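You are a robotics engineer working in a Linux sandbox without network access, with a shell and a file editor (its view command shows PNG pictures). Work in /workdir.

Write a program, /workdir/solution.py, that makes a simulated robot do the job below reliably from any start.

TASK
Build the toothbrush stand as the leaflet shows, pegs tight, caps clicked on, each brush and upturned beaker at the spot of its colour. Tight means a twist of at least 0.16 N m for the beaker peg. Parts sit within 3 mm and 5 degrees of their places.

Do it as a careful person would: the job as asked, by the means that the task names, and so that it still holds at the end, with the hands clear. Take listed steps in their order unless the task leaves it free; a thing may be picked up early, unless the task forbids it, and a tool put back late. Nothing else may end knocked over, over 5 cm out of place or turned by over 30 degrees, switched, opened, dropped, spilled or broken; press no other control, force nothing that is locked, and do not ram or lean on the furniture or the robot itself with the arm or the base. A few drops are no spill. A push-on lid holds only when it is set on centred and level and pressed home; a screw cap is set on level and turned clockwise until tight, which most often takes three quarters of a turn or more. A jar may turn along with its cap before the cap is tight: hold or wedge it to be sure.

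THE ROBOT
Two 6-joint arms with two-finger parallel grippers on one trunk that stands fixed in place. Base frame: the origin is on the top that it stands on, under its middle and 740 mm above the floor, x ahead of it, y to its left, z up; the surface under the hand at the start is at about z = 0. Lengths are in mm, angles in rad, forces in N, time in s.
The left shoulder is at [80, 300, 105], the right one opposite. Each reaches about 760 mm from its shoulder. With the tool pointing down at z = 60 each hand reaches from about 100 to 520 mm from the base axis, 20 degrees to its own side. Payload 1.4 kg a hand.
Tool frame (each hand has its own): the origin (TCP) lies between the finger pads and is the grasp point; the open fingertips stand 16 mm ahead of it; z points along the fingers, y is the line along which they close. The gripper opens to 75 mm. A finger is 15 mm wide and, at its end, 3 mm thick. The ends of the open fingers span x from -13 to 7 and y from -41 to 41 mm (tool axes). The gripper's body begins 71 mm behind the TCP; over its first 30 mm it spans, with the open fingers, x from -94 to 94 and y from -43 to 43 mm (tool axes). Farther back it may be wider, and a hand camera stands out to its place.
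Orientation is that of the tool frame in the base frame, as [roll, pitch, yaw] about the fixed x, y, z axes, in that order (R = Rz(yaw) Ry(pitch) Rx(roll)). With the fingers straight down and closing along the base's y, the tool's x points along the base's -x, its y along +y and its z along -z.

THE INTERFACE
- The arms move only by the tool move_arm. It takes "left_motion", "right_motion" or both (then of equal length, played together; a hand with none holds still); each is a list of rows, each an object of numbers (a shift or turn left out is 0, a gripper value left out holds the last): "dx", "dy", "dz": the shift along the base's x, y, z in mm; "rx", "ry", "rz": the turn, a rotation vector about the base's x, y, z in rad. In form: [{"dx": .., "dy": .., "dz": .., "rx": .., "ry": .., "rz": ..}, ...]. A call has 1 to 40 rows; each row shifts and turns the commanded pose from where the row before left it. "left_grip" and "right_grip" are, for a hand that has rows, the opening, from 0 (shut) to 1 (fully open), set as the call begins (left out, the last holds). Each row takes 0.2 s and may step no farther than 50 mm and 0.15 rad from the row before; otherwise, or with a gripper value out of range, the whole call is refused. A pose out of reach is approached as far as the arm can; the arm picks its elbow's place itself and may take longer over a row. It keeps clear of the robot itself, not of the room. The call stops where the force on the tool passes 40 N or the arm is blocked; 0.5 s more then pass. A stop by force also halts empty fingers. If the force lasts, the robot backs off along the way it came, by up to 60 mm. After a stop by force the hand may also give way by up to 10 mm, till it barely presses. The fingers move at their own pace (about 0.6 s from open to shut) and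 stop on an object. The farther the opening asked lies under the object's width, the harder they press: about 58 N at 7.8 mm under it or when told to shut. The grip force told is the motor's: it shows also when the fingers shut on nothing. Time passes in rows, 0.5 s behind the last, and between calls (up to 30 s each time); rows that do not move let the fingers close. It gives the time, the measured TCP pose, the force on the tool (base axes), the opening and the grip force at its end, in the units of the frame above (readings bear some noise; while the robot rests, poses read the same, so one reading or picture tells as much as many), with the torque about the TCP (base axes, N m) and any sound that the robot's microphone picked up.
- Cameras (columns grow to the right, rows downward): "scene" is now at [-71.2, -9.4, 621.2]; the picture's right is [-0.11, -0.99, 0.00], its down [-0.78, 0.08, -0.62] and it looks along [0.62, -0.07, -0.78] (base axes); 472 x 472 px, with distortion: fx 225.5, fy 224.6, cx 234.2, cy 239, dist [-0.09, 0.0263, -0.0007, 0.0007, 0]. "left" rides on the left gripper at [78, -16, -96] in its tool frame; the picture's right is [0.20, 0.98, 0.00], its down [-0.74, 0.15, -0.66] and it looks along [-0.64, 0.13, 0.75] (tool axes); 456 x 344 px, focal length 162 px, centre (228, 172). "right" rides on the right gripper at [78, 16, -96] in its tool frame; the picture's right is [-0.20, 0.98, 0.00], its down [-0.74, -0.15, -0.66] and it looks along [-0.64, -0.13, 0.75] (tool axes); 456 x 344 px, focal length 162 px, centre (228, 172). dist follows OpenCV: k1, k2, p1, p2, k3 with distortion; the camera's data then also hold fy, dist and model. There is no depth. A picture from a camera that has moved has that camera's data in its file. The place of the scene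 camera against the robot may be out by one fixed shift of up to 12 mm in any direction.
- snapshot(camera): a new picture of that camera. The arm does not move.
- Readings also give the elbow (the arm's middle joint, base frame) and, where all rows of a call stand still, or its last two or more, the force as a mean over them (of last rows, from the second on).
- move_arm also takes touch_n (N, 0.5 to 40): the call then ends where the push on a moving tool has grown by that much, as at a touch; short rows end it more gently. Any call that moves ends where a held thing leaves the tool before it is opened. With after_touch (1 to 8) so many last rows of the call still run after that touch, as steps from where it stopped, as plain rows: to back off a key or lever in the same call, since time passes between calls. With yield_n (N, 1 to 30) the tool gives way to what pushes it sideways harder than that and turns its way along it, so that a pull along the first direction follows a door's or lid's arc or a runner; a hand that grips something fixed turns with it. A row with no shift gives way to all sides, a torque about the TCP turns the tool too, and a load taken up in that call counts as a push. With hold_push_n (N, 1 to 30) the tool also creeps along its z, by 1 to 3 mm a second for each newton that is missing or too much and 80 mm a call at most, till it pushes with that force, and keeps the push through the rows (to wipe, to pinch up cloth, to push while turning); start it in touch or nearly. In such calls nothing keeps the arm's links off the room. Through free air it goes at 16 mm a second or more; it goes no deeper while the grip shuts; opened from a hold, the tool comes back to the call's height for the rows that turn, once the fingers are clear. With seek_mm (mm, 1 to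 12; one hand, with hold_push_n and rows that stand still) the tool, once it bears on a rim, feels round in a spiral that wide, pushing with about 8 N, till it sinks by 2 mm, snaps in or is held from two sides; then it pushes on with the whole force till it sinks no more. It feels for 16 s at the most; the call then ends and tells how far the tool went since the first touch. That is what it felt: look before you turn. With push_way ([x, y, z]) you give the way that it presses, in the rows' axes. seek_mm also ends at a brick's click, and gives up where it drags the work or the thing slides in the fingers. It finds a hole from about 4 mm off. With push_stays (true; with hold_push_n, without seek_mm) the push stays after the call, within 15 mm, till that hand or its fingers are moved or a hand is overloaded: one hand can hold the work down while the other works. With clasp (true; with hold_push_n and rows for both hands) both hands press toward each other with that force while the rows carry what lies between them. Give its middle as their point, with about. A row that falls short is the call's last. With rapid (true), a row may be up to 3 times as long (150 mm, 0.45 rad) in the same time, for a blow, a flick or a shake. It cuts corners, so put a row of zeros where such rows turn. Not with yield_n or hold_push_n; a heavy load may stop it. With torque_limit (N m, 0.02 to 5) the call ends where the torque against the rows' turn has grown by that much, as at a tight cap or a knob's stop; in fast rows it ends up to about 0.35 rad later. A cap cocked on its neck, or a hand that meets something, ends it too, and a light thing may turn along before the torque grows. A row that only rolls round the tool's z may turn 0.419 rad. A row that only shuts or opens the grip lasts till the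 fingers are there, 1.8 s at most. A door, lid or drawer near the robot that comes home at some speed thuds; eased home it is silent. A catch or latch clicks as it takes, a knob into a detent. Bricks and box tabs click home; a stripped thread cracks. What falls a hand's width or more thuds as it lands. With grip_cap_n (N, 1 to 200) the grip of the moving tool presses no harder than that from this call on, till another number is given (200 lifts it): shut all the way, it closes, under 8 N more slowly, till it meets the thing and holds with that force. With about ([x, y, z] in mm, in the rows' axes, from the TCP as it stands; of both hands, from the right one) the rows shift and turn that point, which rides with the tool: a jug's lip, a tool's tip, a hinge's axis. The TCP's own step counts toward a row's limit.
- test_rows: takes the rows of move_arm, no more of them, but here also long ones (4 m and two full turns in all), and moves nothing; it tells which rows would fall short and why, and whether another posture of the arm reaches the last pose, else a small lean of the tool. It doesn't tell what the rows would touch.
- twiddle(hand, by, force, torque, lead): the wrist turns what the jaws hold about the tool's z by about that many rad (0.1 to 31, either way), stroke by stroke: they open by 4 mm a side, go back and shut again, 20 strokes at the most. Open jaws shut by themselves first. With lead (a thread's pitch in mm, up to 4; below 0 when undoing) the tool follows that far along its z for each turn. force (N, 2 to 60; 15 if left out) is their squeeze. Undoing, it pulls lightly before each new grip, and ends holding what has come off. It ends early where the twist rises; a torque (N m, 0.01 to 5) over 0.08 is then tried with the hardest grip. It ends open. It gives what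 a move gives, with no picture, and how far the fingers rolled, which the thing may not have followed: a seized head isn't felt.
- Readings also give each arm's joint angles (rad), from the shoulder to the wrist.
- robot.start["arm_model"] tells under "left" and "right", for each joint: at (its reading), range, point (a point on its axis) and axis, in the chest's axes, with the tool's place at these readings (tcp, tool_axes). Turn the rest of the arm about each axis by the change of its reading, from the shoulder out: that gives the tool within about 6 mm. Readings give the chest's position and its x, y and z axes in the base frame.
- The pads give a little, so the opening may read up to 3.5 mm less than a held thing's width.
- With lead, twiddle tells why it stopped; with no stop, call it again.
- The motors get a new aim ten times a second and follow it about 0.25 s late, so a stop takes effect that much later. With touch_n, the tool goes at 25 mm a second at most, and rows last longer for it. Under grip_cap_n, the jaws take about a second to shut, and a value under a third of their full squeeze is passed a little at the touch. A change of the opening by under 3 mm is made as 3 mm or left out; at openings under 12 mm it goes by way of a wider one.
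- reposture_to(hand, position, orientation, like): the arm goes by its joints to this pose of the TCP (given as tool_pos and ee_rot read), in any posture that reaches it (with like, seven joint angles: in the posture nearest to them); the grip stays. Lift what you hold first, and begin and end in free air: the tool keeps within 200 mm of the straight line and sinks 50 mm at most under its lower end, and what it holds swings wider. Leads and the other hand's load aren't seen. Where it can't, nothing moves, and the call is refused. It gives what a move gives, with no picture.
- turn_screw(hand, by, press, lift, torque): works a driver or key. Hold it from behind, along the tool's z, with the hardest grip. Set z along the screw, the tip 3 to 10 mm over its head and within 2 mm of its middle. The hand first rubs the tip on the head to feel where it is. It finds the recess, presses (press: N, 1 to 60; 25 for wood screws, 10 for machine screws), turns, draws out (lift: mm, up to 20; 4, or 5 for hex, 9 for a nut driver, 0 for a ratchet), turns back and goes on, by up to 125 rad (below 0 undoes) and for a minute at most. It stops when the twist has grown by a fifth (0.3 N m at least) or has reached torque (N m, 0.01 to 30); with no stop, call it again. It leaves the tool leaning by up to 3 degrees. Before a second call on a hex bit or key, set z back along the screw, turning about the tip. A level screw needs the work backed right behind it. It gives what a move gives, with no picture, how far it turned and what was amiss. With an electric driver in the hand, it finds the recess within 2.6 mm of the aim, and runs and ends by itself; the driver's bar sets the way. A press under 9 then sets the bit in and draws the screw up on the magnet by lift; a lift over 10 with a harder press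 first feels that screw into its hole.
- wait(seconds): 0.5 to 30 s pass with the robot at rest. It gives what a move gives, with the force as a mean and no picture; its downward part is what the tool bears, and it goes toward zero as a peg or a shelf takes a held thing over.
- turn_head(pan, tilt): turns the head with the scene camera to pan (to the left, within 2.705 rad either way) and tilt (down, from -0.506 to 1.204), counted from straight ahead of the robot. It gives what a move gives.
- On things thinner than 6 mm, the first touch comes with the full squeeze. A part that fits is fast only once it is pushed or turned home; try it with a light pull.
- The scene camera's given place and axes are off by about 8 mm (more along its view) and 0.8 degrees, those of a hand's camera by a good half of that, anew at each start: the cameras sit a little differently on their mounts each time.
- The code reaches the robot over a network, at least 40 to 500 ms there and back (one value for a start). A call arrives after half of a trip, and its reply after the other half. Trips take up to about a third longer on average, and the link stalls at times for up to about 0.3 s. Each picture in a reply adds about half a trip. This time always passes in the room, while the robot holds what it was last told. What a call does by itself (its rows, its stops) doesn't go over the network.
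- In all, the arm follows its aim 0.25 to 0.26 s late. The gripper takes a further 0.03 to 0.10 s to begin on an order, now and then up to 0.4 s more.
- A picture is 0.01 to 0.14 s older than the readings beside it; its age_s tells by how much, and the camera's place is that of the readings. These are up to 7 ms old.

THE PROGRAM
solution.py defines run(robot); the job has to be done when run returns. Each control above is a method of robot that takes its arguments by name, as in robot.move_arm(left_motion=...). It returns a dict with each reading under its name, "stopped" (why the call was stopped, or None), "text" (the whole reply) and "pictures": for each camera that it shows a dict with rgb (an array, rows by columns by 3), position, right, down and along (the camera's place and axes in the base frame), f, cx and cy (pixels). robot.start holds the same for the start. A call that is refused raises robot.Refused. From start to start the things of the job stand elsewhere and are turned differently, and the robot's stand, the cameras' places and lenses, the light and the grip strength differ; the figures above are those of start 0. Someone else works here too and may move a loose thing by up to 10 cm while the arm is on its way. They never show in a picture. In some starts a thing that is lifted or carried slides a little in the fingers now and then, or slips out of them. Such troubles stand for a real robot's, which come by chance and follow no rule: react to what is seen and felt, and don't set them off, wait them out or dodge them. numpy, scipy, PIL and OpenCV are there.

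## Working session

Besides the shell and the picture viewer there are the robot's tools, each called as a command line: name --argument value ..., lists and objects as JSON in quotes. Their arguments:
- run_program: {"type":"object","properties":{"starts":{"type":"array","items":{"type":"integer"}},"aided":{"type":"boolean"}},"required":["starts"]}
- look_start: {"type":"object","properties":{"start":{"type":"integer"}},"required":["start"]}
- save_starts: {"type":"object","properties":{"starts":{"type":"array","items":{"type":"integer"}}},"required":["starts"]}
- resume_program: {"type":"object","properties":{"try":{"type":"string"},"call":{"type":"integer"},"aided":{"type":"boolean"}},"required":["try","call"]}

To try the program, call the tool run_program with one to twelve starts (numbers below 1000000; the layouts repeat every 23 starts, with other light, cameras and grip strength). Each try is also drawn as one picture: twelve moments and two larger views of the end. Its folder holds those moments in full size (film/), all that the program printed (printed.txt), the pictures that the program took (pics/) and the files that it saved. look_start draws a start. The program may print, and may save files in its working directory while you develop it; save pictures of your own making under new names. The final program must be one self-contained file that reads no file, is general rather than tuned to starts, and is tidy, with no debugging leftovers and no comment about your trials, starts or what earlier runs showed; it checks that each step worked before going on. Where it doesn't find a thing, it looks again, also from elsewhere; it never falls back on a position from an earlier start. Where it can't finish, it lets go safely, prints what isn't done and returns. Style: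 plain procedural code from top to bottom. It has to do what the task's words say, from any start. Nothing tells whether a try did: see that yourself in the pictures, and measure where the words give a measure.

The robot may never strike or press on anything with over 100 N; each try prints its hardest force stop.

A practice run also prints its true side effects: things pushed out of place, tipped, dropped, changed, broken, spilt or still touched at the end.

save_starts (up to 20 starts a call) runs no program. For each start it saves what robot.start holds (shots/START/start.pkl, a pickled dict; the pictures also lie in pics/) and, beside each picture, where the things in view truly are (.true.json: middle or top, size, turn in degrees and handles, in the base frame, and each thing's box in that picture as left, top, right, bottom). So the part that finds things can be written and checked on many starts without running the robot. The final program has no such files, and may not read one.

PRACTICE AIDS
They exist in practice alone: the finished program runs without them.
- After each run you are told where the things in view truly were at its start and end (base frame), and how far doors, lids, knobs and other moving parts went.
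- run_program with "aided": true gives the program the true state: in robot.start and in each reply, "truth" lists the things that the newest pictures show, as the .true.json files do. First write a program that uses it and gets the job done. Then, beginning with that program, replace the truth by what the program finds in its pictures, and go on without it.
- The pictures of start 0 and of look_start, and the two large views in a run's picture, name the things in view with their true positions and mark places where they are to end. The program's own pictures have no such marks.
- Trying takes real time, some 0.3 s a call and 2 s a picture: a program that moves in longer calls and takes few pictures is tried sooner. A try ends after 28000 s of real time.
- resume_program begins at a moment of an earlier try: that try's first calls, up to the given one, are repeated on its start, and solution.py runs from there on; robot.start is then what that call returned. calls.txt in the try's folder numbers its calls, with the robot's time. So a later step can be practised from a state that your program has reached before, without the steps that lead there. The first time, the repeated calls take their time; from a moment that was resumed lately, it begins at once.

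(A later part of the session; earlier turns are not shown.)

```bash
cd /workdir; cat src/d_filter.py src/h_move.py
```

```text
# ---------------------------------------------------------------- what is known, and how well

world = Bag(robot=None, arms=[], things=[], fixed=[], frames=[], scene=None, covariance=np.zeros((0, 0)),
            table_colours={}, table=np.zeros((0, 2)), unseen=None, interest=None, mirages=[], spots=0)


def named(name):
    return [thing for thing in world.things if thing.name == name]


def add_unknowns(deviations):
    first = len(world.covariance)
    world.covariance = np.pad(world.covariance, (0, len(deviations)))
    slot = slice(first, first + len(deviations))
    world.covariance[slot, slot] = np.diag(np.square(deviations))
    return slot


def add_frame(pose, deviations, **more):
    frame = Bag(pose=pose, slot=add_unknowns(deviations), **more)
    world.frames.append(frame)
    return frame


def believe(frame, pose, root, support=None):
    """Starts a frame afresh at a pose, with the root of its covariance in its own axes, and maybe on a support."""
    frame.pose, frame.presumed, frame.support = pose, pose, support
    world.covariance[frame.slot], world.covariance[:, frame.slot] = 0, 0
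    if support:
        link = adjoint(inv(pose) @ support.pose)
        world.covariance[frame.slot] = link @ world.covariance[support.slot]
        world.covariance[:, frame.slot] = world.covariance[:, support.slot] @ link.T
    world.covariance[frame.slot, frame.slot] += root @ root.T


def doubt_of(pose, sideways, upward, tilt, yaw, about=(0, 0, 0)):
    """The root of a covariance that is given in the parent's axes, about a point of the thing."""
    pivot = shift(*carry(pose, about))
    return adjoint(inv(pose) @ pivot) * [sideways, sideways, upward, tilt, tilt, yaw]


def with_spin(root, deviation):
    """Adds doubt about a thing's turn round its own z."""
    return np.c_[root, [0, 0, 0, 0, 0, deviation]]


def riders(support):
    return [thing for thing in world.things if thing.support is support and thing.pose is not None]


def loosen(thing, root):
    """Allows for an unseen shift of a thing, along with all that stands on it."""
    spread = np.zeros((len(world.covariance), root.shape[1]))
    for part in [thing] + riders(thing):
        spread[part.slot] = adjoint(inv(part.pose) @ thing.pose) @ root
    world.covariance += spread @ spread.T


def let_wander(arm, travel):
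    """The part of the joints' error that no model explains fades as they travel."""
    slot, kept = slice(arm.slot.start + 12, arm.slot.stop), 0.95 * np.exp(-2 * travel)
    arm.errors = arm.errors * np.repeat([1, 1, kept], 6)
    world.covariance[slot] *= kept
    world.covariance[:, slot] *= kept
    world.covariance[slot, slot] += np.diag(WANDER ** 2 * (1 - kept ** 2))


def attach(pose, slopes, frame):
    """Goes on from a pose to a frame fixed to it. The slopes tell how each unknown twists the result."""
    pose, slopes = pose @ frame.pose, slopes.copy()
    if frame.slot:
        slopes[:, frame.slot] += adjoint(pose)
    return pose, slopes


def tool_with_slopes(arm, joints):
    _, slopes = attach(np.eye(4), np.zeros((6, len(world.covariance))), arm.base)
    frames = true_frames(arm, joints)
    screws = np.stack([adjoint(frames[k])[:, 3 + AXES[k]] for k in range(6)], 1)
    slopes[:, arm.slot] = np.c_[screws, screws * weights(joints), screws]
    return frames[6], slopes


def eye_of(view):
    if view.arm:
        return attach(*tool_with_slopes(view.arm, view.joints[view.arm.side]), view.arm.mount)
    return attach(view.given, np.zeros((6, len(world.covariance))), world.scene)


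def place_of(thing, view):
    if thing.holder:
        return attach(*tool_with_slopes(thing.holder, view.joints[thing.holder.side]), thing)
    return attach(np.eye(4), np.zeros((6, len(world.covariance))), thing)


def expected(thing, view):
    """The thing's pose before the camera, and how each unknown twists it in its own axes."""
    (eye, eye_slopes), (place, slopes) = eye_of(view), place_of(thing, view)
    return inv(eye) @ place, adjoint(inv(place)) @ (slopes - eye_slopes)


def absorb(measure):
    """An iterated Kalman update. measure() gives the misfit and its slopes, both scaled by the noise."""
    frames = [frame for frame in world.frames if frame.pose is not None]
    poses, errors = np.array([frame.pose for frame in frames]), [arm.errors for arm in world.arms]
    step = np.zeros(len(world.covariance))
    for _ in range(3):
        misfit, slopes = measure()
        cross = world.covariance @ slopes.T
        gain = cross @ inv(slopes @ cross + np.eye(len(misfit)))
        step = gain @ (slopes @ step - misfit)
        for frame, pose in zip(frames, poses @ twist([step[frame.slot] for frame in frames])):
            frame.pose = pose
        for arm, before in zip(world.arms, errors):
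            arm.errors = before + step[arm.slot]
    world.covariance -= gain @ cross.T
    world.covariance = (world.covariance + world.covariance.T) / 2


def absorb_sighting(thing, view, sighting):
    def measure():
        pose, slopes = expected(thing, view)
        return sighting.weight @ (untwist(inv(sighting.pose) @ pose) - sighting.rest), sighting.weight @ slopes
    absorb(measure)


# ---------------------------------------------------------------- moving

class Setback(Exception):
    """A step did not go as it should."""


class NoWay(Setback):
    """A posture cannot be reached; nothing has moved."""


def pose_in(reply, side):
    return pose_of(Rotation.from_euler("xyz", reply[side + "_ee_rot"]).as_matrix(), np.array(reply[side + "_tool_pos"]))


def note_joints(arm, reading):
    """The motors' readings run ahead of the links by the backlash, on the side that they pull to."""
    joints = reading - BACKLASH * np.clip(2 * (arm.aim - reading) / FRICTION, -1, 1)
    let_wander(arm, norm(joints - arm.joints))
    arm.joints = joints


def fell_short(reply):
    return bool(reply["stopped"]) or "out of reach" in reply["text"]


def note(arm, reply):
    arm.reply, arm.gap = reply, reply[arm.side + "_finger_gap"]
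    tool = pose_in(reply, arm.side)
    if fell_short(reply):
        arm.command = tool
    arm.aim = solve(arm.shoulder, arm.command)
    note_joints(arm, solve(arm.shoulder, tool))
    arm.clicked |= "snap" in reply["text"] or "click" in reply["text"]
    for cap in named("cap") if "pop" in reply["text"] else []:
        cap.place = None


def check_grip(arm):
    """Notices when a held thing has left the fingers."""
    thing = arm.held
    if thing and arm.reply["stopped"]:
        note(arm, world.robot.wait(seconds=1))
    if thing and arm.gap < arm.move.width - 6:
        arm.held = thing.holder = None
        lose(thing, tool_now(arm)[:3, 3])
        raise Setback("the %s slipped out of the fingers" % thing.name)


def take_command(arm):
    """Commands the arm outright to stay where it is, so that the pose that the rows start from is known again."""
    command = chain(arm.shoulder, np.clip(arm.joints + arm.lag.mean(0), LOWEST, HIGHEST))[6]
    try:
        reply = world.robot.reposture_to(hand=arm.side, position=command[:3, 3].tolist(), like=arm.reply[arm.side + "_joint angles"],
                                         orientation=Rotation.from_matrix(command[:3, :3]).as_euler("xyz").tolist())
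        arm.command = command
    except world.robot.Refused:
        print("    reposture refused")  # dev
        reply = world.robot.wait(seconds=0.5)
    note(arm, reply)


def send(arm, aims, gap=None, **options):
    """Commands joint angles, one row each unless it is too long. True if the call ran to its end."""
    rows, last = [], arm.command
    for pose in chain(arm.shoulder, np.clip(aims, LOWEST - 0.058, HIGHEST + 0.058))[6]:
        way, turning = pose[:3, 3] - last[:3, 3], untwist(pose @ inv(last))[3:]
        count = 1 + int(max(norm(way) / 49, norm(turning) / 0.148))
        step = np.r_[(way / count).round(1), (turning / count).round(4)]
        for _ in range(count):
            last = pose_of(twist(step)[:3, :3] @ last[:3, :3], last[:3, 3] + step[:3])
            rows.append((dict(zip(("dx", "dy", "dz", "rx", "ry", "rz"), step.tolist())), last))
    if gap is not None:
        options[arm.side + "_grip"] = float(np.clip(gap / FULL_GAP, 0, 1))
    for first in range(0, len(rows), 40):
        options[arm.side + "_motion"] = [row for row, _ in rows[first:first + 40]]
        arm.command = rows[first:first + 40][-1][1]
        reply = world.robot.move_arm(**options)
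        note(arm, reply)
        if "out of reach" in reply["text"]:
            take_command(arm)
        check_grip(arm)
        if fell_short(reply):
            return False
    return True


def glide(arm, path, gap=None, free=True, **options):
    """Follows joint angles, each joint aimed ahead by what friction holds it back. In free air that lag is learnt."""
    start, aims, aim, anchor = arm.joints, [], arm.aim, arm.joints
    ways = np.zeros(6)
    for joints in path:
        moving = np.abs(joints - anchor) * LEVERS > np.where(np.sign(joints - anchor) == ways, 0, 0.6)
        ways = np.where(moving, np.sign(joints - anchor), ways)
        anchor = np.where(moving, joints, anchor)
        aim = np.where(moving, joints + np.where(ways > 0, arm.lag[1], arm.lag[0]), aim)
        aims.append(aim)
    done = send(arm, aims + aims[-1:] * 2, gap, **options)
    if done and free:
        for side, way in enumerate((-1, 1)):
            slid = (ways == way) & (way * (arm.joints - start) > 0.004)
            lag = way * np.clip(way * (arm.aim - arm.joints), 0, 3 * FRICTION)
            arm.lag[side] += 0.4 * slid * (lag - arm.lag[side])
    print("      glide", ((arm.joints - path[-1]) * 1e3).round(1), ((arm.aim - arm.joints) * 1e3).round(1), ways, ((path[-1] - start) * 1e3).round(), weights(arm.joints).round(1), file=GLIDES)  # dev
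    return done


def drive(arm, goal, gap=None):
    """Takes the arm round all known things to a posture."""
    way = route(arm, goal, arm.gap if gap is None else gap)
    if way is None:
        raise NoWay("no clear way for the %s arm" % arm.side)
    arm.parked = False
    legs = [a + (b - a) * np.sin(np.linspace(0, PI / 2, 4 + int(travel(a, b) / 45))[1:, None]) ** 2 for a, b in zip(way, way[1:])]
    if not glide(arm, np.concatenate(legs), gap):
        raise Setback("the %s arm was stopped on its way" % arm.side)


def park(arm):
    if not arm.parked:
        drive(arm, arm.rest)
        arm.parked, arm.watching = True, False


def go(arm, goal, gap=None):
    """Drives to a posture once the other arm has made way."""
    if arm.watching:
        park(arm)
    park(other_arm(arm))
    drive(arm, goal, gap)


def reach(arm, tool, lean=0.2):
    joints = joints_for(arm, tool, lean=lean)
    if np.isnan(joints).any():
        raise NoWay("out of the %s arm's reach" % arm.side)
    return joints


def between(start, goal, shares):
    """Poses on the straight way from one pose to another."""
    steps = np.array(shares)[:, None] * np.r_[goal[:3, 3] - start[:3, 3], untwist(goal @ inv(start))[3:]]
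    return pose_of(twist(steps)[:, :3, :3] @ start[:3, :3], start[:3, 3] + steps[:, :3])


def slide(arm, goal, pace=6.0, gap=None, **options):
    """Moves the tool in a straight line, by about pace mm a row."""
    way = untwist(inv(tool_now(arm)) @ goal)
    count = 1 + int(max(norm(way[:3]), 150 * norm(way[3:])) / pace)
    return glide(arm, reach(arm, between(tool_now(arm), goal, np.arange(1, count + 1) / count)), gap, **options)


def back_off(arm, distance):
    """Draws the tool back along itself, as far as the arm reaches."""
    path = joints_for(arm, tool_now(arm) @ shift(z=-np.linspace(0, distance, 2 + int(distance / 6))[1:]), 0.058, 0.4)
    if not np.isnan(path).all():
        glide(arm, path[~np.isnan(path[:, 0])])


def levers(arm, joints, point):
    """How a point that rides on the tool moves with each joint."""
    frames = true_frames(arm, joints)
    return np.array([np.cross(frames[k][:3, AXES[k]], point - frames[k][:3, 3]) for k in range(6)])


def swoop(arm, tool, point, beyond):
    """Comes down through a pose of the tool from just above it, with care for one point.

    Creeping joints stick and jump, so four of them get there first, all from one side, and only two do the descent.
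    """
    joints, up = reach(arm, tool), np.zeros(6)
    up[2:4] = np.linalg.lstsq(levers(arm, joints, point)[2:4].T, [0, 0, 1], rcond=0.12)[0]
    aside = -0.01 * (up == 0)
    path = [joints + share * aside + height * up for share, height in ((1, 7), (1, 7), (0.5, 6))]
    glide(arm, path + [joints + height * up for height in np.linspace(5, -beyond, int(3 + beyond / 2))], free=False)


def rub(arm, path, point, force):
    """Follows joint angles while bearing down with a force at a point."""
    glide(arm, [joints + levers(arm, joints, point) @ [0, 0, -force] / STIFFNESS for joints in path], free=False)


def press(arm, pose, force, rows=6):
    """Aims so that the held thing, once at a pose, bears there with a force. A tremor keeps the joints from sticking."""
    joints = reach(arm, pose @ inv(arm.held.pose))
    aim = joints + arm.lag.mean(0) + levers(arm, joints, pose[:3, 3]) @ force / STIFFNESS
    size = (arm.lag[1] - arm.lag[0]) / 2 + [1, 0.5, 0.5, 2, 2, 1] / LEVERS
    waves = np.sin(RANDOM.uniform(0, 2 * PI, 6) + np.arange(rows)[:, None] * RANDOM.uniform(1.3, 2.2, 6))
    send(arm, np.r_[aim + size * waves, [aim]])
```

```bash
cd /workdir; cat src/f_find.py src/i_survey.py src/y_setup.py src/z_run.py
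```

```text
# ---------------------------------------------------------------- finding things and keeping track of them

def root_of(covariance):
    values, vectors = np.linalg.eigh(covariance)
    return vectors * np.sqrt(np.maximum(values, 0))


def convincing(sighting):
    return sighting is not None and sighting.quality > 0.6 and sighting.count >= 10 and sighting.surprise < 6


def merit(sighting):
    return sighting.count / 4 - sighting.surprise ** 2 / 2 if sighting else 0


def weight_of(sighting):
    return sighting.count * sighting.quality ** 3 if sighting else 0


def play_of(thing):
    """The root of the covariance of a slip in the fingers or of a nudge."""
    if thing.holder:
        root = with_spin(adjoint(inv(thing.pose)) * [4, 0.3, 4, 0.02, 0.12, 0.02], 0.2 * (thing.name == "brush"))
        return root * (0.3 if thing.engaged else 1)
    if thing.name == "foot":
        return doubt_of(thing.pose, 4, 0, 0, 0.08)
    angular = thing.kind.symmetry < 24 or abs(thing.pose[2, 2]) < 0.9
    return doubt_of(thing.pose, 4, 0.5 * (not thing.engaged), 0.02, 0.08 * angular, thing.points.mean(0))


def track(thing, view, doubtful=0.45):
    """Looks for a thing where it is expected. True if seen, False if it is not there, None if it is out of sight."""
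    pose, slopes = expected(thing, view)
    scenery = stage(view)
    edges = visible_edges(view, scenery, thing, pose)
    if edges.telling.sum() < 11:
        return None
    covariance = slopes @ world.covariance @ slopes.T + np.diag(2 * thing.coarse * MODEL_ERROR) ** 2 + vagueness(thing, pose)
    sighting = fit(view, scenery, thing, pose, root_of(covariance))
    play = None
    if thing.loose and view.arm and not (convincing(sighting) and sighting.surprise < 3 and sighting.quality > 0.8):
        root = play_of(thing)
        shifted = fit(view, scenery, thing, pose, root_of(covariance + root @ root.T))
        if convincing(shifted) and merit(shifted) > merit(sighting) + 4:
            sighting, play = shifted, root
    thing.sighting = sighting
    if thing.loose and not (thing.holder or thing.engaged) and not (sighting and sighting.quality > doubtful) \
            and find_again(thing, view, 1.5 * weight_of(sighting) + 50 * (thing.name == "foot")):
        return True
    if not convincing(sighting):
        return False
    if play is not None:
        print("    shifted", thing.name, untwist(inv(pose) @ sighting.best).round(2))  # dev
        loosen(thing, play)
    absorb_sighting(thing, view, sighting)
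    thing.confirmed |= bool(view.arm)
    return True


def unexplained(view, scenery):
    """The pixels that show neither the robot nor a known thing."""
    height, width = view.rgb.shape[:2]
    grid = np.stack(np.meshgrid(np.arange(1, width, 3), np.arange(1, height, 3)), -1)
    rays = rays_of(view, grid.reshape(-1, 2))
    covered = (first_hits(scenery.things, rays)[1] >= 0) | behind_arms(scenery, 2000 * rays)
    covered = cv2.resize(covered.reshape(grid.shape[:2]).astype(np.uint8), None, fx=3, fy=3, interpolation=cv2.INTER_NEAREST)
    return np.pad(cv2.dilate(covered, np.ones((5, 5))) == 0, (0, 2), "edge")[:height, :width]


def on_level(view, pixels, height):
    """Where the rays through pixels come down to a height; far away if they do not."""
    eye = eye_of(view)[0]
    ways = rays_of(view, pixels) @ eye[:3, :3].T
    return eye[:3, 3] + ways * (eye[2, 3] - height) / np.maximum(-ways[..., 2:], 1e-3)


def guesses(thing, view, free, rests):
    """For each patch of a thing's paint and each way it can rest, the poses on the table that fill the patch best."""
    to_eye, size = inv(eye_of(view)[0]), np.sort(np.ptp(thing.points, axis=0))
    mask = cv2.morphologyEx(((likeness(view, thing.paint) > 0.5) & free).astype(np.uint8), cv2.MORPH_OPEN, np.ones((2, 2)))
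    mask = binary_fill_holes(cv2.morphologyEx(mask, cv2.MORPH_CLOSE, np.ones((3, 3))))
    evidence = np.pad(np.float32(np.where(mask, 1, -1 * free))[1:-1, 1:-1], 1)
    _, _, stats, middles = cv2.connectedComponentsWithStats(mask.astype(np.uint8))
    yaws = np.arange(72) * PI / 36
    for area, middle in zip(stats[1:, 4], middles[1:]):
        for rest in rests:
            points = carry(rest, thing.points)
            centre = points.mean(0)
            spot = on_level(view, middle, centre[2])
            if not over_table(spot) or not 0.12 < area * (carry(to_eye, spot)[2] / view.focal[0]) ** 2 / size[1:].prod() < 4:
                continue
            slides = RANDOM.normal(size=(2, 80, 72)) * size[2] * np.linspace(0, 0.2, 80)[:, None]
            poses = shift(spot[0] + slides[0], spot[1] + slides[1]) @ turn(Z, yaws) @ shift(*-centre[:2])
            spokes = (points - centre)[::1 + len(points) // 40]
            inner, outer = (lookup(evidence, pixels_of(view, carry(to_eye @ poses.reshape(-1, 4, 4), centre + scale * spokes)))
                            .reshape(80, 72, -1) for scale in (0.85, 1.2))
            scores = np.where(inner.mean(2) > 0.1, inner.mean(2) - 0.3 * (outer > 0.5).mean(2), -np.inf)
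            period = 2 * PI / (thing.kind.symmetry if abs(rest[2, 2]) > 0.9 else 1)
            for _ in range(3):
                k = np.unravel_index(scores.argmax(), scores.shape)
                if scores[k] > -np.inf:
                    yield poses[k] @ rest
                scores[:, np.abs((yaws - yaws[k[1]] + period / 2) % period - period / 2) < 0.5] = -np.inf


def map_table(view):
    """Adds what a picture shows of the table top to its known outline."""
    mask = cv2.erode((likeness(view, "table") > 0.6).astype(np.uint8), np.ones((3, 3)))
    _, labels, stats, _ = cv2.connectedComponentsWithStats(mask)
    rows, columns = np.nonzero(np.isin(labels, np.flatnonzero(stats[:, 4] > 1500)) & (mask > 0))
    points = on_level(view, np.c_[columns, rows][::7], 0)[:, :2]
    points = np.r_[world.table, points[norm(points, axis=1) < 1200]].astype(np.float32)
    world.table = cv2.convexHull(points)[:, 0]


def over_table(point, margin=-10):
    """Whether a point is on the table and about within reach."""
    return cv2.pointPolygonTest(world.table, (float(point[0]), float(point[1])), True) > margin \
        and min(norm(point[:2] - arm.shoulder[:2, 3]) for arm in world.arms) < 720


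def try_guesses(thing, view, poses, least, fixture=None):
    """Puts a thing at the pose that the picture bears out best, if it bears out any."""
    scenery, to_eye, results = stage(view), inv(eye_of(view)[0]), []
    middle, size = thing.points.mean(0), np.ptp(thing.points, axis=0).max()
    for pose in poses:
        root = doubt_of(pose, 1, 0.5, 0.03, 0.1) if fixture else doubt_of(pose, 3 + size / 20, thing.coarse, 0.015, 0.1, middle)
        eye_slopes = adjoint(inv(pose)) @ eye_of(view)[1]
        if not fixture:
            root = root_of(root @ root.T + eye_slopes @ world.covariance @ eye_slopes.T)
        sighting = fit(view, scenery, thing, to_eye @ pose, root)
        if convincing(sighting) and sighting.share > 0.25 and weight_of(sighting) > least:
            results.append((weight_of(sighting), inv(to_eye) @ sighting.best, pose, sighting))
    if not results:
        return False
    _, pose, guess, thing.sighting = max(results, key=lambda result: result[0])
    if fixture:
        believe(thing, guess, doubt_of(guess, 0.8, 0.3, 0.02, 0.25 if thing.name == "brush" else 0.01), fixture)
    else:
        level = shift(*carry(pose, middle)[:2]) @ turn(Z, untwist(pose @ inv(guess))[5]) @ shift(*-carry(guess, middle)[:2]) @ guess
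        flat, angular = abs(level[2, 2]) < 0.9, thing.kind.symmetry < 24
        believe(thing, level, with_spin(doubt_of(level, 30, 0.2, 0.002, 0.3 * (angular or flat), middle), 0.25 * flat * angular))
    absorb_sighting(thing, view, thing.sighting)
    thing.confirmed = bool(view.arm)
    return True


# ---------------------------------------------------------------- looking round

def middle_of(thing, pose=None):
    return carry(thing.pose if pose is None else pose, thing.points.mean(0))


def find(thing, view, near=None, least=0):
    """Looks for a thing in a picture: in the holes that it may be in, else on the table."""
    for support, pose, joint in thing.haunts if view.arm else []:
        if support.pose is not None and try_guesses(thing, view, [support.pose @ pose], least, support):
            thing.joint = joint
            return True
    if thing.name in FIXTURES and not thing.handled:
        name, holes, depth = FIXTURES[thing.name]
        fixture, foot = named(name)[0], named("foot")[0]
        if fixture.pose is None or not view.arm or norm(fixture.pose[:3, 3] - eye_of(view)[0][:3, 3]) > 420:
            return False
        taken = [other.pose[:2, 3] for other in named(thing.name) if other.pose is not None]
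        poses = [pose_of(foot.pose[:3, :3], carry(fixture.pose, [x, 0, depth])) for x in holes]
        poses = [pose for pose in poses if all(norm(pose[:2, 3] - at) > 15 for at in taken)]
        return try_guesses(thing, view, poses, least, fixture)
    poses = guesses(thing, view, unexplained(view, stage(view)), thing.kind.rests[:None if thing.handled else 1])
    poses = [pose for pose in poses if (near is None or norm(middle_of(thing, pose) - near) < 140)
             and (view.arm or all(norm(middle_of(thing, pose) - mirage) > 50 for mirage in world.mirages))]
    return try_guesses(thing, view, [pose for pose in poses if thing.name != "leaflet" or pose[:2, Y] @ pose[:2, 3] > 0], least)


def lose(thing, near):
    """Takes a thing off the map, with all that it carries; the search for it begins near a point."""
    for rider in riders(thing):
        lose(rider, near)
    if thing.support:
        thing.haunts = [(thing.support, inv(thing.support.pose) @ thing.pose, thing.joint)]
    thing.pose, thing.place, thing.joint, thing.stops = None, None, JOINTS["table"], []
    thing.handled, thing.engaged = True, False
    world.unseen, world.interest = table_points(), near


def find_again(thing, view, least):
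    """A thing that shows badly may have been moved; it stays where it is on the map unless it shows better close by."""
    group = [(part, part.pose) for part in [thing] + riders(thing)]
    for part, _ in group:
        part.pose = None
    before = group[0][1]
    found = find(thing, view, carry(before, thing.points.mean(0)), least)
    for part, pose in group[found:]:
        part.pose = pose
        if found:
            pose = thing.pose @ inv(before) @ pose
            believe(part, pose, doubt_of(pose, 0.8, 0.3, 0.01, 0.03), thing)
    if found: print("moved", thing.name, carry(before, thing.points.mean(0)).round(), middle_of(thing).round())  # dev
    return found


def read_spots(view):
    """Adds up how much each spot on the foot looks like each paint."""
    seen = carry(expected(named("foot")[0], view)[0], SPOTS)
    pixels, scenery = pixels_of(view, seen), stage(view)
    free = (first_hits(scenery.things, seen)[0] > 0.99) & ~behind_arms(scenery, seen) \
        & (pixels > 3).all(1) & (pixels < np.array(view.rgb.shape[1::-1]) - 4).all(1)
    world.spots = world.spots + np.array([lookup(likeness(view, paint), pixels[None])[0] * free for paint in SPOT_PAINTS])


def study(view, first=()):
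    """Learns what a picture has to tell: tracks the known things and looks for the missing ones."""
    eye, seen = eye_of(view)[0][:3, 3], {}
    ahead = [thing.support for thing in first if thing.support and thing.support.pose is not None] + list(first)
    known = [thing for thing in world.things if thing.pose is not None and not thing.holder and not any(thing is t for t in ahead)]
    for thing in ahead + sorted(known, key=lambda thing: (thing.name != "foot", norm(middle_of(thing) - eye))):
        if thing.name == "foot" or any(thing is t for t in first):
            seen[id(thing)] = track(thing, view, 0.8)
        elif not view.arm or norm(middle_of(thing) - eye) < 520:
            seen[id(thing)] = track(thing, view)
    if seen.get(id(named("foot")[0])):
        read_spots(view)
    missing = [thing for thing in world.things if thing.pose is None]
    for thing in missing:
        seen[id(thing)] = find(thing, view)
    if missing:
        pixels = pixels_of(view, carry(inv(eye_of(view)[0]), world.unseen))
        bare = cv2.erode(np.pad(likeness(view, "table")[2:-2, 2:-2], 2), np.ones((5, 5)))
        world.unseen = world.unseen[(lookup(bare, pixels[None])[0] < 0.4) | (norm(world.unseen - eye, axis=1) > 1000)] \
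            if len(world.unseen) else world.unseen
    print("  look", view.arm.side if view.arm else "scene", " ".join("%s%s%s" % (t.name[:4], "" if seen[id(t)] else "!", "%d/%d" % (t.sighting.quality * 10, t.sighting.surprise) if t.sighting else "") for t in world.things if seen.get(id(t)) is not None and t.pose is not None))  # dev
    return [seen[id(thing)] for thing in first]


def snap(camera):
    return view_of(camera, world.robot.snapshot(camera=camera)["pictures"][camera])


def lookouts(arm, targets, distance):
    """Clear postures from which the hand's camera sees one of the targets, ahead of the fingers."""
    count = 500
    targets = np.array(targets)[RANDOM.integers(len(targets), size=count)]
    outward = np.arctan2(*(targets - arm.shoulder[:3, 3]).T[1::-1]) + RANDOM.normal(0, 0.6, count)
    tools = shift(*targets.T) @ turn(Z, outward) @ turn(Y, PI - RANDOM.uniform(-0.1, 1.0, count)) \
        @ turn(Z, RANDOM.uniform(-1.4, 1.4, count)) @ shift(0, 0, 96 - distance * RANDOM.uniform(0.85, 1.25, count))
    joints = joints_for(arm, tools, 0, 0)
    joints = joints[~np.isnan(joints[:, 0])]
    return joints[clearance(arm, joints, FULL_GAP) > 30] if len(joints) else joints


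def in_view(arm, joints, points, beside=None):
    """Which points lie in the free part of the hand camera's picture, unless something or the other arm hides them."""
    to_eye, other = inv(true_frames(arm, joints)[6] @ arm.mount.pose), other_arm(arm)
    centres, radii = robot_balls(other, other.rest if beside is None else beside, hand_balls(other, other.gap))
    x, y, z = carry(to_eye, points).T
    inside = (np.abs(x) < 1.25 * z) & (y > -z) & (y < -0.2 * z) & (z < 480)
    things = [(thing, to_eye @ thing.pose) for thing in world.things + world.fixed if thing.pose is not None and not thing.holder]
    inside[inside] = first_hits(things, np.c_[x, y, z][inside])[0] > 1 - 25 / z[inside]
    return inside & ~behind_arms(Bag(centres=carry(to_eye, centres), radii=radii), np.c_[x, y, z])


def look_from(options):
    """Takes a picture from the first of some arms' postures that can be reached, and tells which that was."""
    for arm, joints in options[:6]:
        try:
            go(arm, joints)
        except NoWay:
            continue
        study(snap(arm.side))
        return arm
    return None


def look_closely(thing):
    """Looks at a thing from up to two other postures. True once it is seen."""
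    outline = carry(thing.pose, thing.points)
    for _ in range(2):
        options = [(arm, joints) for arm in world.arms for joints in lookouts(arm, [middle_of(thing)], 250)[:40]]
        options.sort(key=lambda option: travel(option[1], option[0].joints) / 2000 - in_view(*option, outline).mean())
        thing.sighting = None
        if look_from(options) and convincing(thing.sighting):
            return True
    return False


def calibrate(arm, count):
    """Views the foot from postures as unlike as can be, which shows the arm's errors."""
    foot, done, scale = named("foot")[0], [], np.array([2, 2, 2, 2, 2, 1])
    top = carry(foot.pose, foot.points[foot.points[:, 2] > 10])
    for _ in range(count):
        options = lookouts(arm, carry(foot.pose, [(x, 0, FOOT_TOP) for x in (-90, 0, 90)]), 290)
        novelty = np.minimum(cdist(options * scale, done).min(1), 1.6) if done else 0
        options = options[np.argsort(travel(options, arm.joints) / 600 - novelty)][:30]
        if look_from([(arm, joints) for joints in options if in_view(arm, joints, top).mean() > 0.55]):
            done.append(arm.joints * scale)


def table_points():
    grid = np.stack(np.meshgrid(np.arange(-300, 800, 30), np.arange(-800, 801, 30), 0), -1).reshape(-1, 3).astype(float)
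    return np.array([point for point in grid if over_table(point)])


def likely_places(thing):
    """Points worth a look, with their worth: over the fixture that a thing starts in, else table not yet seen bare."""
    if thing.name in FIXTURES and not thing.handled:
        name, holes, depth = FIXTURES[thing.name]
        fixture, heights = named(name)[0], depth + np.array([0.4, 1]) * thing.points[:, 2].max()
        if fixture.pose is not None:
            return carry(fixture.pose, [(x, 0, z) for x in holes for z in heights]), np.ones(2 * len(holes))
    world.unseen = world.unseen[np.min([distances(world.unseen + [0, 0, 5], other) for other in obstacles()], 0) > 15]
    if len(world.unseen) < 5:
        world.unseen = table_points()
    return world.unseen, np.exp(-(norm(world.unseen - world.interest, axis=1) / 400) ** 2)


def search(thing):
    """Takes one look for a missing thing with a hand's camera, and one with the scene camera."""
    points, worth = likely_places(thing)
    options = [(arm, joints) for arm in world.arms
               for joints in lookouts(arm, RANDOM.choice(points, 50, p=worth / worth.sum()), 300)[:40]]
    options.sort(key=lambda option: -worth @ in_view(*option, points)
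                 / (1500 + travel(option[1], option[0].joints) + RANDOM.uniform(0, 600)))
    arm = look_from(options)
    if arm:
        world.unseen = world.unseen[~in_view(arm, arm.joints, world.unseen)]
    study(snap("scene"))


def explore():
    """Looks round until every thing is found. What a hand's camera does not bear out was a mirage.

    If the search drags on, the fixtures and the mirages are called into doubt.
    """
    for count in range(1, 41):
        missing = [thing for thing in world.things if thing.pose is None]
        unsure = [thing for thing in world.things
                  if thing.pose is not None and not thing.confirmed and thing.name not in ("foot", "leaflet")]
        if not missing + unsure:
            return
        print("  explore", [t.name for t in unsure], [t.name for t in missing])  # dev
        if not unsure:
            search(missing[RANDOM.integers(len(missing))])
        elif not look_closely(unsure[0]):
            print("mirage", unsure[0].name, middle_of(unsure[0]).round())  # dev
            world.mirages.append(middle_of(unsure[0]))
            lose(unsure[0], world.mirages[-1])
        if count % 12 == 0:
            world.mirages = []
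            for name, _, _ in FIXTURES.values():
                named(name)[0].confirmed = False
    raise Setback("could not find: " + ", ".join(thing.name for thing in missing + unsure))


def rise(arm):
    """Lifts the hand straight up from where it starts, leaning it outward as far as the wrist needs."""
    tool = tool_now(arm)
    path = joints_for(arm, shift(z=np.linspace(15, max(235 - tool[2, 3], 15), 8)) @ tool, lean=0.9)
    if not np.isnan(path[0, 0]):
        glide(arm, path[~np.isnan(path[:, 0])], FULL_GAP)
    arm.rest = arm.joints


def choose_rest(arm):
    """A folded posture, swung out of the other arm's way if there is room."""
    swings = np.arange(-1.0, 1.3, 0.1)
    options = np.array([[-arm.sign * swing, -0.45, 1.5, 1.25, 0, 0] for swing in swings])
    arm.rest = options[np.argmax(clearance(arm, options, FULL_GAP) - 8 * np.abs(swings - 0.5))]


def survey():
    pictures, foot = world.robot.start["pictures"], named("foot")[0]
    for arm in world.arms:
        view = view_of(arm.side, pictures[arm.side])
        track(view.hands[arm.side], view)
    view = view_of("scene", pictures["scene"])
    map_table(view)
    world.unseen = table_points()
    study(view)
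    for arm in world.arms:
        rise(arm)
    view = snap("scene")
    map_table(view)
    study(view)
    if foot.pose is None:
        raise Setback("could not find the foot")
    back = carry(inv(foot.pose), np.c_[world.table, 0 * world.table[:, 0]])[:, 1].max()
    print("back", back)  # dev
    world.fixed.append(Bag(name="wall", paint=None, holder=None, pose=foot.pose,
                           solids=[box(0, back + 50, 0, 900, 2000, 100), box(0, back - 80, 0, 220, 2000, 160)]))
    world.interest = foot.pose[:3, 3]
    for arm in world.arms:
        choose_rest(arm)
        go(arm, arm.rest)
        arm.parked = True
    study(snap("scene"))
    for arm in world.arms:
        calibrate(arm, 4)
        study(snap("scene"))
    anchor = foot.pose

    def measure():
        slopes = np.zeros((6, len(world.covariance)))
        slopes[:, foot.slot] = np.diag(10 / MODEL_ERROR)
        return untwist(inv(anchor) @ foot.pose) * 10 / MODEL_ERROR, slopes
    absorb(measure)


def set_up(robot):
    start = robot.start
    world.robot = robot
    square = np.array([(-18, -17, 90), (18, -17, 90), (18, 17, 90), (-18, 17, 90)])
    mast = [cone(0, 0, 0, 45, 108, 104), box(0, 0, 45, 100, 76, 66), loft(square, square + [-210, 0, 610])]
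    world.fixed.append(Bag(name="mast", paint="dark", solids=mast, pose=shift(), holder=None))
    for side, sign in (("left", -1), ("right", 1)):
        tool, shoulder = pose_in(start, side), shift(60, -300 * sign, 105)
        mount, joints = inv(tool) @ given_pose(start["pictures"][side]), solve(shoulder, tool)
        offsets, sags = [0.01, 0.015, 0.025, 0.045, 0.02, 0.045], [0, 0.001, 0.002, 0.005, 0.01, 0]
        pedestal = Bag(name="pedestal", paint="dark", pose=shift(*shoulder[:2, 3]), holder=None,
                       solids=[box(0, 0, 0, 8, 84, 206), cone(0, 0, 8, 145, 96, 110)])
        world.fixed.append(pedestal)
        world.arms.append(Bag(
            side=side, sign=sign, shoulder=shoulder, pedestal=pedestal, given_mount=mount, command=tool,
            joints=joints, aim=joints, rest=joints, parked=True, watching=False, lag=np.outer([-1, 1], FRICTION),
            gap=start[side + "_finger_gap"], held=None, reply=start, clicked=False,
            errors=np.r_[np.zeros(6), 0, 0.001, 0.003, 0.005, 0.02, 0, np.zeros(6)],
            slot=add_unknowns(np.r_[offsets, sags, WANDER]),
            base=add_frame(shoulder @ turn(Y, -0.013), [9, 4, 4, 0.008, 0.01, 0.005]),
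            mount=add_frame(mount, [4.5, 4.5, 5, 0.008, 0.008, 0.008])))
    world.scene = add_frame(np.eye(4), [10, 10, 12, 0.02, 0.02, 0.02])
    for name, paint in INVENTORY:
        kind = KINDS[name]
        world.things.append(add_frame(None, [0] * 6, name=name, paint=paint, kind=kind, solids=kind.solids,
                                      points=kind.points, coarse=kind.coarse, vague=kind.vague,
                                      loose=bool(kind.holds) or name == "foot", holder=None, handled=False, engaged=False,
                                      place=None, support=None, sighting=None, confirmed=False, tries=0,
                                      missed=[], failed=[], stops=[], haunts=[],
                                      joint=JOINTS[FIXTURES[name][0] if name in FIXTURES else "table"]))


def run(robot):
    set_up(robot)
    try:
        survey()
        world.steps = places()
        build()
    except (Setback, robot.Refused) as setback:
        print("Giving up:", setback)
    withdraw()
    undone = [thing.paint + " " + thing.name for thing in world.things if thing.kind.holds and thing.place is None]
    print("Not done: " + ", ".join(undone) if undone else "The stand is built.")
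```

```bash
cd /workdir; ls runs/037_start160 | head -20; grep -v "^  look\|glide" runs/037_start160/log.txt | awk '/move peg/{f=1} f' | head -70 | cut -c1-170
```

```text
calls.txt
cp_0025.pkl
cp_0101.pkl
cp_0124.pkl
cp_0147.pkl
cp_0168.pkl
cp_0193.pkl
cp_0218.pkl
cp_0234.pkl
cp_0256.pkl
cp_0315.pkl
cp_0316.pkl
cp_0319.pkl
cp_0322.pkl
cp_0325.pkl
cp_0328.pkl
cp_0331.pkl
cp_0334.pkl
cp_0337.pkl
cp_0340.pkl
move peg white left tilt -105 cost 21.6 [342. 408.  14.] t=379
#222    shifted peg [-0.16 -4.83 -0.52  0.01  0.   -0.  ]
#224  look left hold8/0 peg7/2
    reach [-0.8  6.3  4.5]
    reach [0.1 4.  1.7]
    reach [ 1.1 -4.  -0.1]
    reach [ 1.5 -1.8 -1.1]
    gap 0.0 40.7
Setback: the fingers did not close on the peg
== checkpoint 234 t=428 cpu=80
#235moved peg [692. 342.  17.] [742. 365.  16.]
  explore ['peg'] []
#237  look left peg9/2 peg9/1
move peg white left tilt -45 cost 14.6 [330. 160.   0.] t=432
#240  look left leaf10/0 hold9/2 peg7/0 peg8/1
#242  look left leaf10/0 hold9/1 peg10/0 peg!4/1
    reach [-3.4  1.2 -0.6]
    reach [-2.   0.1 -1.2]
    gap 34.6 53.0
#248  look left leaf10/0 hold9/2 peg6/1
    held [-2.135  0.486 -1.303  0.002  0.002  0.002] 34.6
#250    shifted peg [ 0.51  0.17 -2.85  0.    0.02 -0.  ]
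    held [-2.65   0.459  2.357  0.002 -0.014  0.004] 34.6
    down [-2.8  2.2 -2.5  3.9  9.   5.8] [0. 0. 1.] t=479
#256  look left foot9/2 leaf10/0 brid7/1 hold9/1 post10/0 post8/0 dish9/1 peg8/1
== checkpoint 256 t=483 cpu=103
#257  look scene foot9/0 leaf10/0 rack9/0 brid9/0 post10/0 brus!5/0 brus!5/0 brus8/0 brus!4/0 beak9/0 beak8/1 peg8/0 cap10/0
move peg white left tilt 0 cost 8.1 [309. 302.  20.] t=483
#260  look left foot10/0 leaf10/1 hold8/0 post9/0 peg8/1 cap9/1
#262  look left foot10/1 leaf10/1 hold8/0 post9/0 peg8/1 cap10/1
    reach [ 0.4 -0.   0.3]
    gap 34.2 53.4
#266  look left foot10/0 leaf10/1 hold8/0 post10/0 peg8/0 cap8/0
    held [0.568 0.107 0.027 0.    0.005 0.   ] 34.2
#268  look left foot10/0 leaf10/0 brid8/1 hold9/0 peg6/0 cap9/1
    held [0.588 0.138 0.04  0.002 0.004 0.001] 34.2
#270  look left foot10/1 leaf9/0 brid8/0 hold9/0 peg6/0 cap9/0
    held [ 0.637  0.142 -0.001  0.002  0.003  0.001] 34.2
    peck [-0.   0.5  5.5  2.  -2.   3.7] [0. 1. 2.] t=509
    turn 1.49 twist 0.11 gap 34.4 [ 0.4 -0.7  2.4] [ 4. -0.  5.] t=515
    turn 2.83 twist 0.05 gap 34.4 [-0.7 -1.5  2.1] [ 3. -0.  5.] t=518
#278  look left foot9/1 brid8/1 post9/0 dish10/1 peg6/2 cap9/1
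    turn 0.81 twist 0.12 gap 34.6 [ 0.8 -1.1 -3.6] [-5. -0. -0.] t=534
    turn 2.83 twist 0.06 gap 34.6 [-1.  -0.3 -3.4] [5. 0. 2.] t=538
#285  look left foot10/1 brid8/0 post9/0 dish9/1 peg7/0 cap9/1
    turn 0.81 twist 0.11 gap 34.5 [ 0.  -0.3 -2.3] [-5. -0.  2.] t=555
    turn 2.83 twist 0.10 gap 34.5 [-0.5 -0.1 -1.9] [ 3. -1.  2.] t=559
    turn 0.81 twist 0.06 gap 34.6 [ 1.1 -0.3  0.8] [-5. -1.  3.] t=574
    turn 2.83 twist 0.11 gap 34.6 [-0.5 -1.   0.7] [ 3. -1.  5.] t=578
    turn 0.81 twist 0.08 gap 34.6 [ 0.8 -0.5  0.4] [-3. -0.  3.] t=593
    turn 2.83 twist 0.09 gap 34.6 [-0.5 -0.3  0.5] [ 2. -0.  5.] t=597
    turn 0.81 twist 0.09 gap 34.5 [ 0.7 -0.3  0.1] [-5. -0.  3.] t=612
    turn 2.83 twist 0.06 gap 34.4 [-0.6 -1.1  0.2] [ 4. -1.  4.] t=616
    turn 0.81 twist 0.43 gap 34.6 [-0.8 -0.7 -2.6] [-5. -0.  1.] t=631
    turn -1.31 twist 0.57 gap 34.5 [-1.1  1.1 -1.3] [-2. -4. 15.] t=639
== checkpoint 315 t=643 cpu=109
#316  look scene foot9/0 leaf10/1 rack8/0 brid8/0 hold9/0 post10/0 brus7/0 brus!5/0 brus8/0 brus!4/0 beak8/0 beak9/1 peg!5/0 peg7/0 cap10/0 cap9/0
Setback: no way to take the peg to its place
== checkpoint 316 t=643 cpu=110
#317  look scene foot9/0 leaf10/1 rack9/0 brid8/0 hold9/0 post10/1 brus!4/0 brus!5/0 brus8/0 brus!4/0 beak8/0 beak9/1 peg!5/0 peg7/0 cap9/0 cap9/0
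  explore ['peg'] []
#319  look left hold8/1 peg6/1
Setback: no way to take the peg to its place
== checkpoint 319 t=650 cpu=112
#320  look scene foot9/0 leaf10/1 rack9/0 brid9/0 hold9/0 post10/0 brus7/0 brus7/0 brus8/0 brus!4/0 beak9/0 beak8/1 peg6/0 peg7/0 cap9/0 cap10/0
  explore ['peg'] []
#322  look left hold8/1 peg6/0
Setback: no way to take the peg to its place
== checkpoint 322 t=653 cpu=113
#323  look scene foot9/0 leaf10/1 rack8/0 brid8/0 hold10/0 post10/0 brus7/0 brus6/0 brus8/0 brus!4/0 beak9/0 beak8/1 peg!5/0 peg8/0 cap9/0 cap10/0
```

```bash
cd /workdir; cat src/c_arm.py | sed -n 1,122p; cat dev/tail.py
```

```text
# ---------------------------------------------------------------- the arms

UPPER_ARM, FOREARM, CRANK, WRIST = 264.1, 252.3, 0.2407, 72.9
LINKS = [shift(), shift(x=20), shift(z=UPPER_ARM), shift(-FOREARM * np.sin(CRANK), 0, FOREARM * np.cos(CRANK)),
         shift(z=WRIST), shift()]
AXES = [Z, Y, Y, Y, X, Z]
FLANGE_TO_TCP = shift(44, 0, 167.7)
LOWEST = np.array([-2.93, -1.45, 0.35, -1.47, -1.35, -1.98])
HIGHEST = np.array([2.93, 1.95, 2.9, 1.475, 1.35, 1.98])
LEEWAY, OUTWARD_SWING, LEAST_BEND = 0.03, 2.5, 0.54
FRICTION = np.array([0.008, 0.017, 0.013, 0.010, 0.011, 0.012])
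STIFFNESS = np.array([80, 80, 80, 10, 10, 10]) * 1000.0
BACKLASH = np.array([0.0026, 0.0008, 0.0004, 0.001, 0.002, 0.0028])
WANDER = np.array([0.001, 0.001, 0.0012, 0.002, 0.002, 0.002])
FULL_GAP = 75.0

# Balls (x, y, z, radius) that cover the robot: per link in its frame, the hand in the tool's, a finger from its pad.
LINK_BALLS = [(1, 0, 0, z, 41) for z in (40, 85, 130, 175)] + [(1, 0, 0, 215, 50)] \
    + [(2, x, y, z, 46) for x, z in ((0, 0), (-55, 25)) for y in (-22, 22)] \
    + [(2, -60, 0, z, 39) for z in (75, 115, 155, 195)] \
    + [(3, 0, 0, 0, 44), (3, -35, 0, 30, 38), (3, -52, 0, 73, 40)]
HAND_BALLS = [(-44, 0, z, 35) for z in (-168, -140, -115)] + [(x, y, -88, 25) for x in (-68, -20) for y in (-18, 18)] \
    + [(x, y, -76, 14) for x in (-82, -44, -4) for y in (-32, 32)]
CAMERA_BALLS = [(86, 17, -104, 21), (58, 12, -110, 13), (32, 8, -113, 13), (6, 4, -116, 13)]
FINGER_BALLS = [(2, 1.5, 13, 3), (3, 2, 7, 4), (-4, 2, 7, 4), (2, 2.5, -1, 5), (-10, 2.5, -1, 5)] \
    + [(x, y, -12, 6.5) for x, y in ((1, 1.5), (-10, 0), (-21, -2))] + [(x, y, -26, 9) for x, y in ((-1, 3), (-18, -1), (-33, -4))] \
    + [(x, y, -42, 12) for x, y in ((-3, 7), (-28, -1), (-50, -6))] \
    + [(x, y, -59, 14) for x, y in ((-3, 13), (-30, 6), (-58, 0), (-85, -6))]
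# Cuts through a finger: z, its camera side, its back edge, its thickness.
FINGER_CUTS = [(12.1, 6.2, -4.8, 2.65), (0, 6.9, -16, 4.5), (-15, 7.4, -25.9, 6.7), (-35, 8.5, -39.4, 13.7), (-58, 9, -90, 30)]


def chain(base, joints):
    """The frames of the six links and of the tool."""
    frames, pose = [], base
    for k in range(6):
        pose = pose @ LINKS[k] @ turn(AXES[k], joints[..., k])
        frames.append(pose)
    return frames + [pose @ FLANGE_TO_TCP]


def solve(base, tool):
    """The joint angles for tool poses. Where the arm is too short, it is straight and the elbow's angle is NaN."""
    flange = inv(base) @ tool @ inv(FLANGE_TO_TCP)
    x, y, z = np.moveaxis(flange[..., :3, 3], -1, 0)
    swing = np.arctan2(y, x)
    hand = turn(Z, -swing) @ flange
    pitch = (np.arctan2(hand[..., 0, 2], hand[..., 2, 2]) + 1) % (2 * PI) - 1
    out, up = np.hypot(x, y) - 20 - WRIST * np.sin(pitch), z - WRIST * np.cos(pitch)
    cosine = (out ** 2 + up ** 2 - UPPER_ARM ** 2 - FOREARM ** 2) / (2 * UPPER_ARM * FOREARM)
    bend = np.arccos(np.clip(cosine, -1, 1))
    shoulder = np.arctan2(out, up) - np.arctan2(FOREARM * np.sin(bend), UPPER_ARM + FOREARM * cosine)
    return np.stack([swing, shoulder, np.where(cosine <= 1, bend + CRANK, np.nan), pitch - shoulder - bend - CRANK,
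                     -np.arcsin(np.clip(hand[..., 1, 2], -1, 1)), np.arctan2(hand[..., 1, 0], hand[..., 1, 1])], -1)


def weights(joints):
    """The torque of gravity on each joint, in N m."""
    pitch = joints[..., 1:4].sum(-1)
    wrist = (0.79 + 0.47 * np.cos(joints[..., 4])) * np.sin(pitch)
    elbow = wrist + 4.8 * np.sin(joints[..., 1] + joints[..., 2] - CRANK)
    side = 0.47 * np.sin(joints[..., 4]) * np.cos(pitch)
    return np.stack([0 * side, elbow + 7.8 * np.sin(joints[..., 1]), elbow, wrist, side, 0 * side], -1)


def joint_errors(arm, joints):
    offset, sag, wander = arm.errors.reshape(3, 6)
    return offset + sag * weights(joints) + wander


def true_frames(arm, joints):
    return chain(arm.base.pose, joints + joint_errors(arm, joints))


def tool_now(arm):
    return true_frames(arm, arm.joints)[6]


def joints_for(arm, tool, leeway=LEEWAY, lean=0.2):
    """What the joints read when the tool truly has these poses; NaN beyond their limits.

    Where the wrist cannot bend down far enough, the tool leans outward, by up to lean.
    """
    def readings(tool):
        joints = solve(arm.base.pose, tool)
        return joints - joint_errors(arm, np.nan_to_num(joints, nan=CRANK) - arm.errors[:6])

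    joints, leant, rate = readings(tool), 0, 1.5
    outward = turn(Z, joints[..., 0])
    for _ in range(6):
        bend = joints[..., 3]
        step = np.clip(leant + (bend - HIGHEST[3] - leeway + 0.005) / rate, 0, lean) - leant
        if np.abs(step).max(initial=0) < 0.0005:
            break
        leant = leant + step
        joints = readings(pose_of((outward @ turn(Y, -leant) @ inv(outward) @ tool)[..., :3, :3], tool[..., :3, 3]))
        rate = np.clip((bend - joints[..., 3]) / (step + 1e-9), 0.4, 10)
    within = (joints > LOWEST - leeway) & (joints < HIGHEST + leeway) & (arm.sign * joints[..., :1] > -OUTWARD_SWING)
    return np.where(within.all(-1, keepdims=True), joints, np.nan)


def hand_balls(arm, gap):
    finger = np.array(FINGER_BALLS) + [0, gap / 2, 0, 0]
    return np.r_[HAND_BALLS, np.array(CAMERA_BALLS) * [1, arm.sign, 1, 1], finger, finger * [1, -1, 1, 1]]


def robot_balls(arm, joints, on_tool):
    """Centres and radii of the balls on the links, followed by those on the tool."""
    frames, links = true_frames(arm, joints), np.array(LINK_BALLS, float)
    centres = [carry(frames[k], links[links[:, 0] == k, 1:4]) for k in (1, 2, 3)] + [carry(frames[6], on_tool[:, :3])]
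    return np.concatenate(centres, -2), np.r_[links[:, 4], on_tool[:, 3]]


def hand_solids(gap):
    solids = [box(-42, 0, -101, -58, 104, 130, "blind"), cone(-44, 0, -170, -101, 62, 62, "blind")]
    for side in (-1, 1):
        cuts = [[(front, side * gap / 2, z), (front, side * (gap / 2 + thickness), z), (back, side * gap / 2, z)]
                for z, front, back, thickness in FINGER_CUTS]
        solids += [loft(cuts[k], cuts[k + 1], "smooth" if k < 3 else "blind") for k in range(4)]
    return solids


# ---- development harness
import pickle, time, traceback, os
np.set_printoptions(precision=3, suppress=True, linewidth=200)


class Counted:
    def __init__(self, robot, calls):
        self.robot, self.calls, self.start, self.Refused, self.time, self.truth, self.picture = robot, calls, robot.start, robot.Refused, 0, {}, None

    def __getattr__(self, name):
        def call(**kw):
            reply = getattr(self.robot, name)(**kw)
            self.calls += 1
            self.time = reply.get("time_s", self.time)
            if name != "snapshot" and (reply.get("stopped") or extra(reply)):
                print("      #%d %s" % (self.calls, name), reply.get("stopped"), extra(reply))
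            if name == "snapshot":
                self.picture = (kw["camera"], reply["pictures"][kw["camera"]])
            if reply.get("truth"):
                self.truth = reply["truth"]
            return reply
        return call


def extra(reply):
    return [l for l in reply["text"].split("\n") if l and not l.startswith(("left_", "right_", "left joints", "right joints", "time_s", "chest", "head pan", "truth", "stops so"))]


def checkpoint():
    robot, world.robot = world.robot, None
    saved = [(t, t.kind, t.solids, t.points, t.sighting) for t in world.things]
    for t in world.things:
        t.kind = t.solids = t.points = t.sighting = None
    pickle.dump((world.__dict__, RANDOM.bit_generator.state), open("cp_%04d.pkl" % robot.calls, "wb"))
    for t, *rest in saved:
        t.kind, t.solids, t.points, t.sighting = rest
    world.robot = robot
    print("== checkpoint", robot.calls, "t=%.0f" % robot.time, "cpu=%.0f" % time.process_time())


_study = study


def study(view, first=()):
    robot, world.robot = world.robot, None
    if robot.picture and KEEP and (robot.picture[0] != "scene" or robot.calls < 40):
        saved = [(t, t.kind, t.solids, t.points, t.sighting) for t in world.things]
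        for t in world.things:
            t.kind = t.solids = t.points = t.sighting = None
        rgb = np.array(robot.picture[1]["rgb"], np.uint8)
        if robot.picture[0] != "scene":
            rgb[270:] = 30
        picture = dict(robot.picture[1], rgb=cv2.imencode(".png", rgb)[1])
        replies = [arm.reply for arm in world.arms]
        for arm in world.arms:
            arm.reply = {k: v for k, v in arm.reply.items() if k != "pictures"}
        pickle.dump((dict(world.__dict__, covariance=world.covariance.astype(np.float32)), (robot.picture[0], picture), list(first)), open("st_%04d.pkl" % robot.calls, "wb"))
        for arm, reply in zip(world.arms, replies):
            arm.reply = reply
        for t, *rest in saved:
            t.kind, t.solids, t.points, t.sighting = rest
    world.robot = robot
    print("#%d" % robot.calls, end="")
    return _study(view, first)


def restore(state):
    world.__dict__.update(state)
    for thing in world.things:
        thing.kind = KINDS[thing.name]
        thing.solids, thing.points = thing.kind.solids, thing.kind.points


def report():
    for thing in world.things:
        if thing.pose is not None and not thing.holder:
            print("  at", thing.name, thing.paint, carry(thing.pose, (thing.points.max(0) + thing.points.min(0)) / 2).round(1), np.degrees(np.arctan2(thing.pose[1, 0], thing.pose[0, 0])).round(1))


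_run = run


def run(robot):
    try:
        if RESUME:
            saved = pickle.load(open(RESUME, "rb"))
            restore(saved[0])
            if len(saved) == 2:
                RANDOM.bit_generator.state = saved[1]
            world.robot = Counted(robot, int(RESUME[-8:-4]))
            resume()
        else:
            _run(Counted(robot, 0))
    except SystemExit:
        print("ABORT")
    except BaseException:
        print(traceback.format_exc()[-900:])
    print("END t=%.0f cpu=%.0f" % (world.robot.time, time.process_time()))
    if REPORT:
        report()


def resume():
    build()
    withdraw()


_advance = advance
MADE = [0, 0]


def advance():
    if MADE[0] >= LIMIT or MADE[1] >= SETBACKS:
        raise SystemExit
    MADE[0] += 1
    MADE[1] += 1
    result = _advance()
    MADE[1] -= 1
    return result


LOG = open("log.txt", "w", buffering=1)
GLIDES = open("glides.txt", "w", buffering=1)
_print = print


def print(*a, file=None, **k):
    if file:
        return _print(*a, file=file, **k)
    _print(*a, file=LOG, **k)
    if not str(a[0]).startswith((" ", "#", "==")):
        _print(*a, **k)


def state(arm, tag):
    goal = goal_of(arm.move)
    print("    %s" % tag, (untwist(inv(goal) @ tool_now(arm) @ arm.held.pose) * [1, 1, 1, 1e3, 1e3, 1e3]).round(1), np.round(arm.reply[arm.side + "_force"]), "t=%.0f" % world.robot.time)
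```

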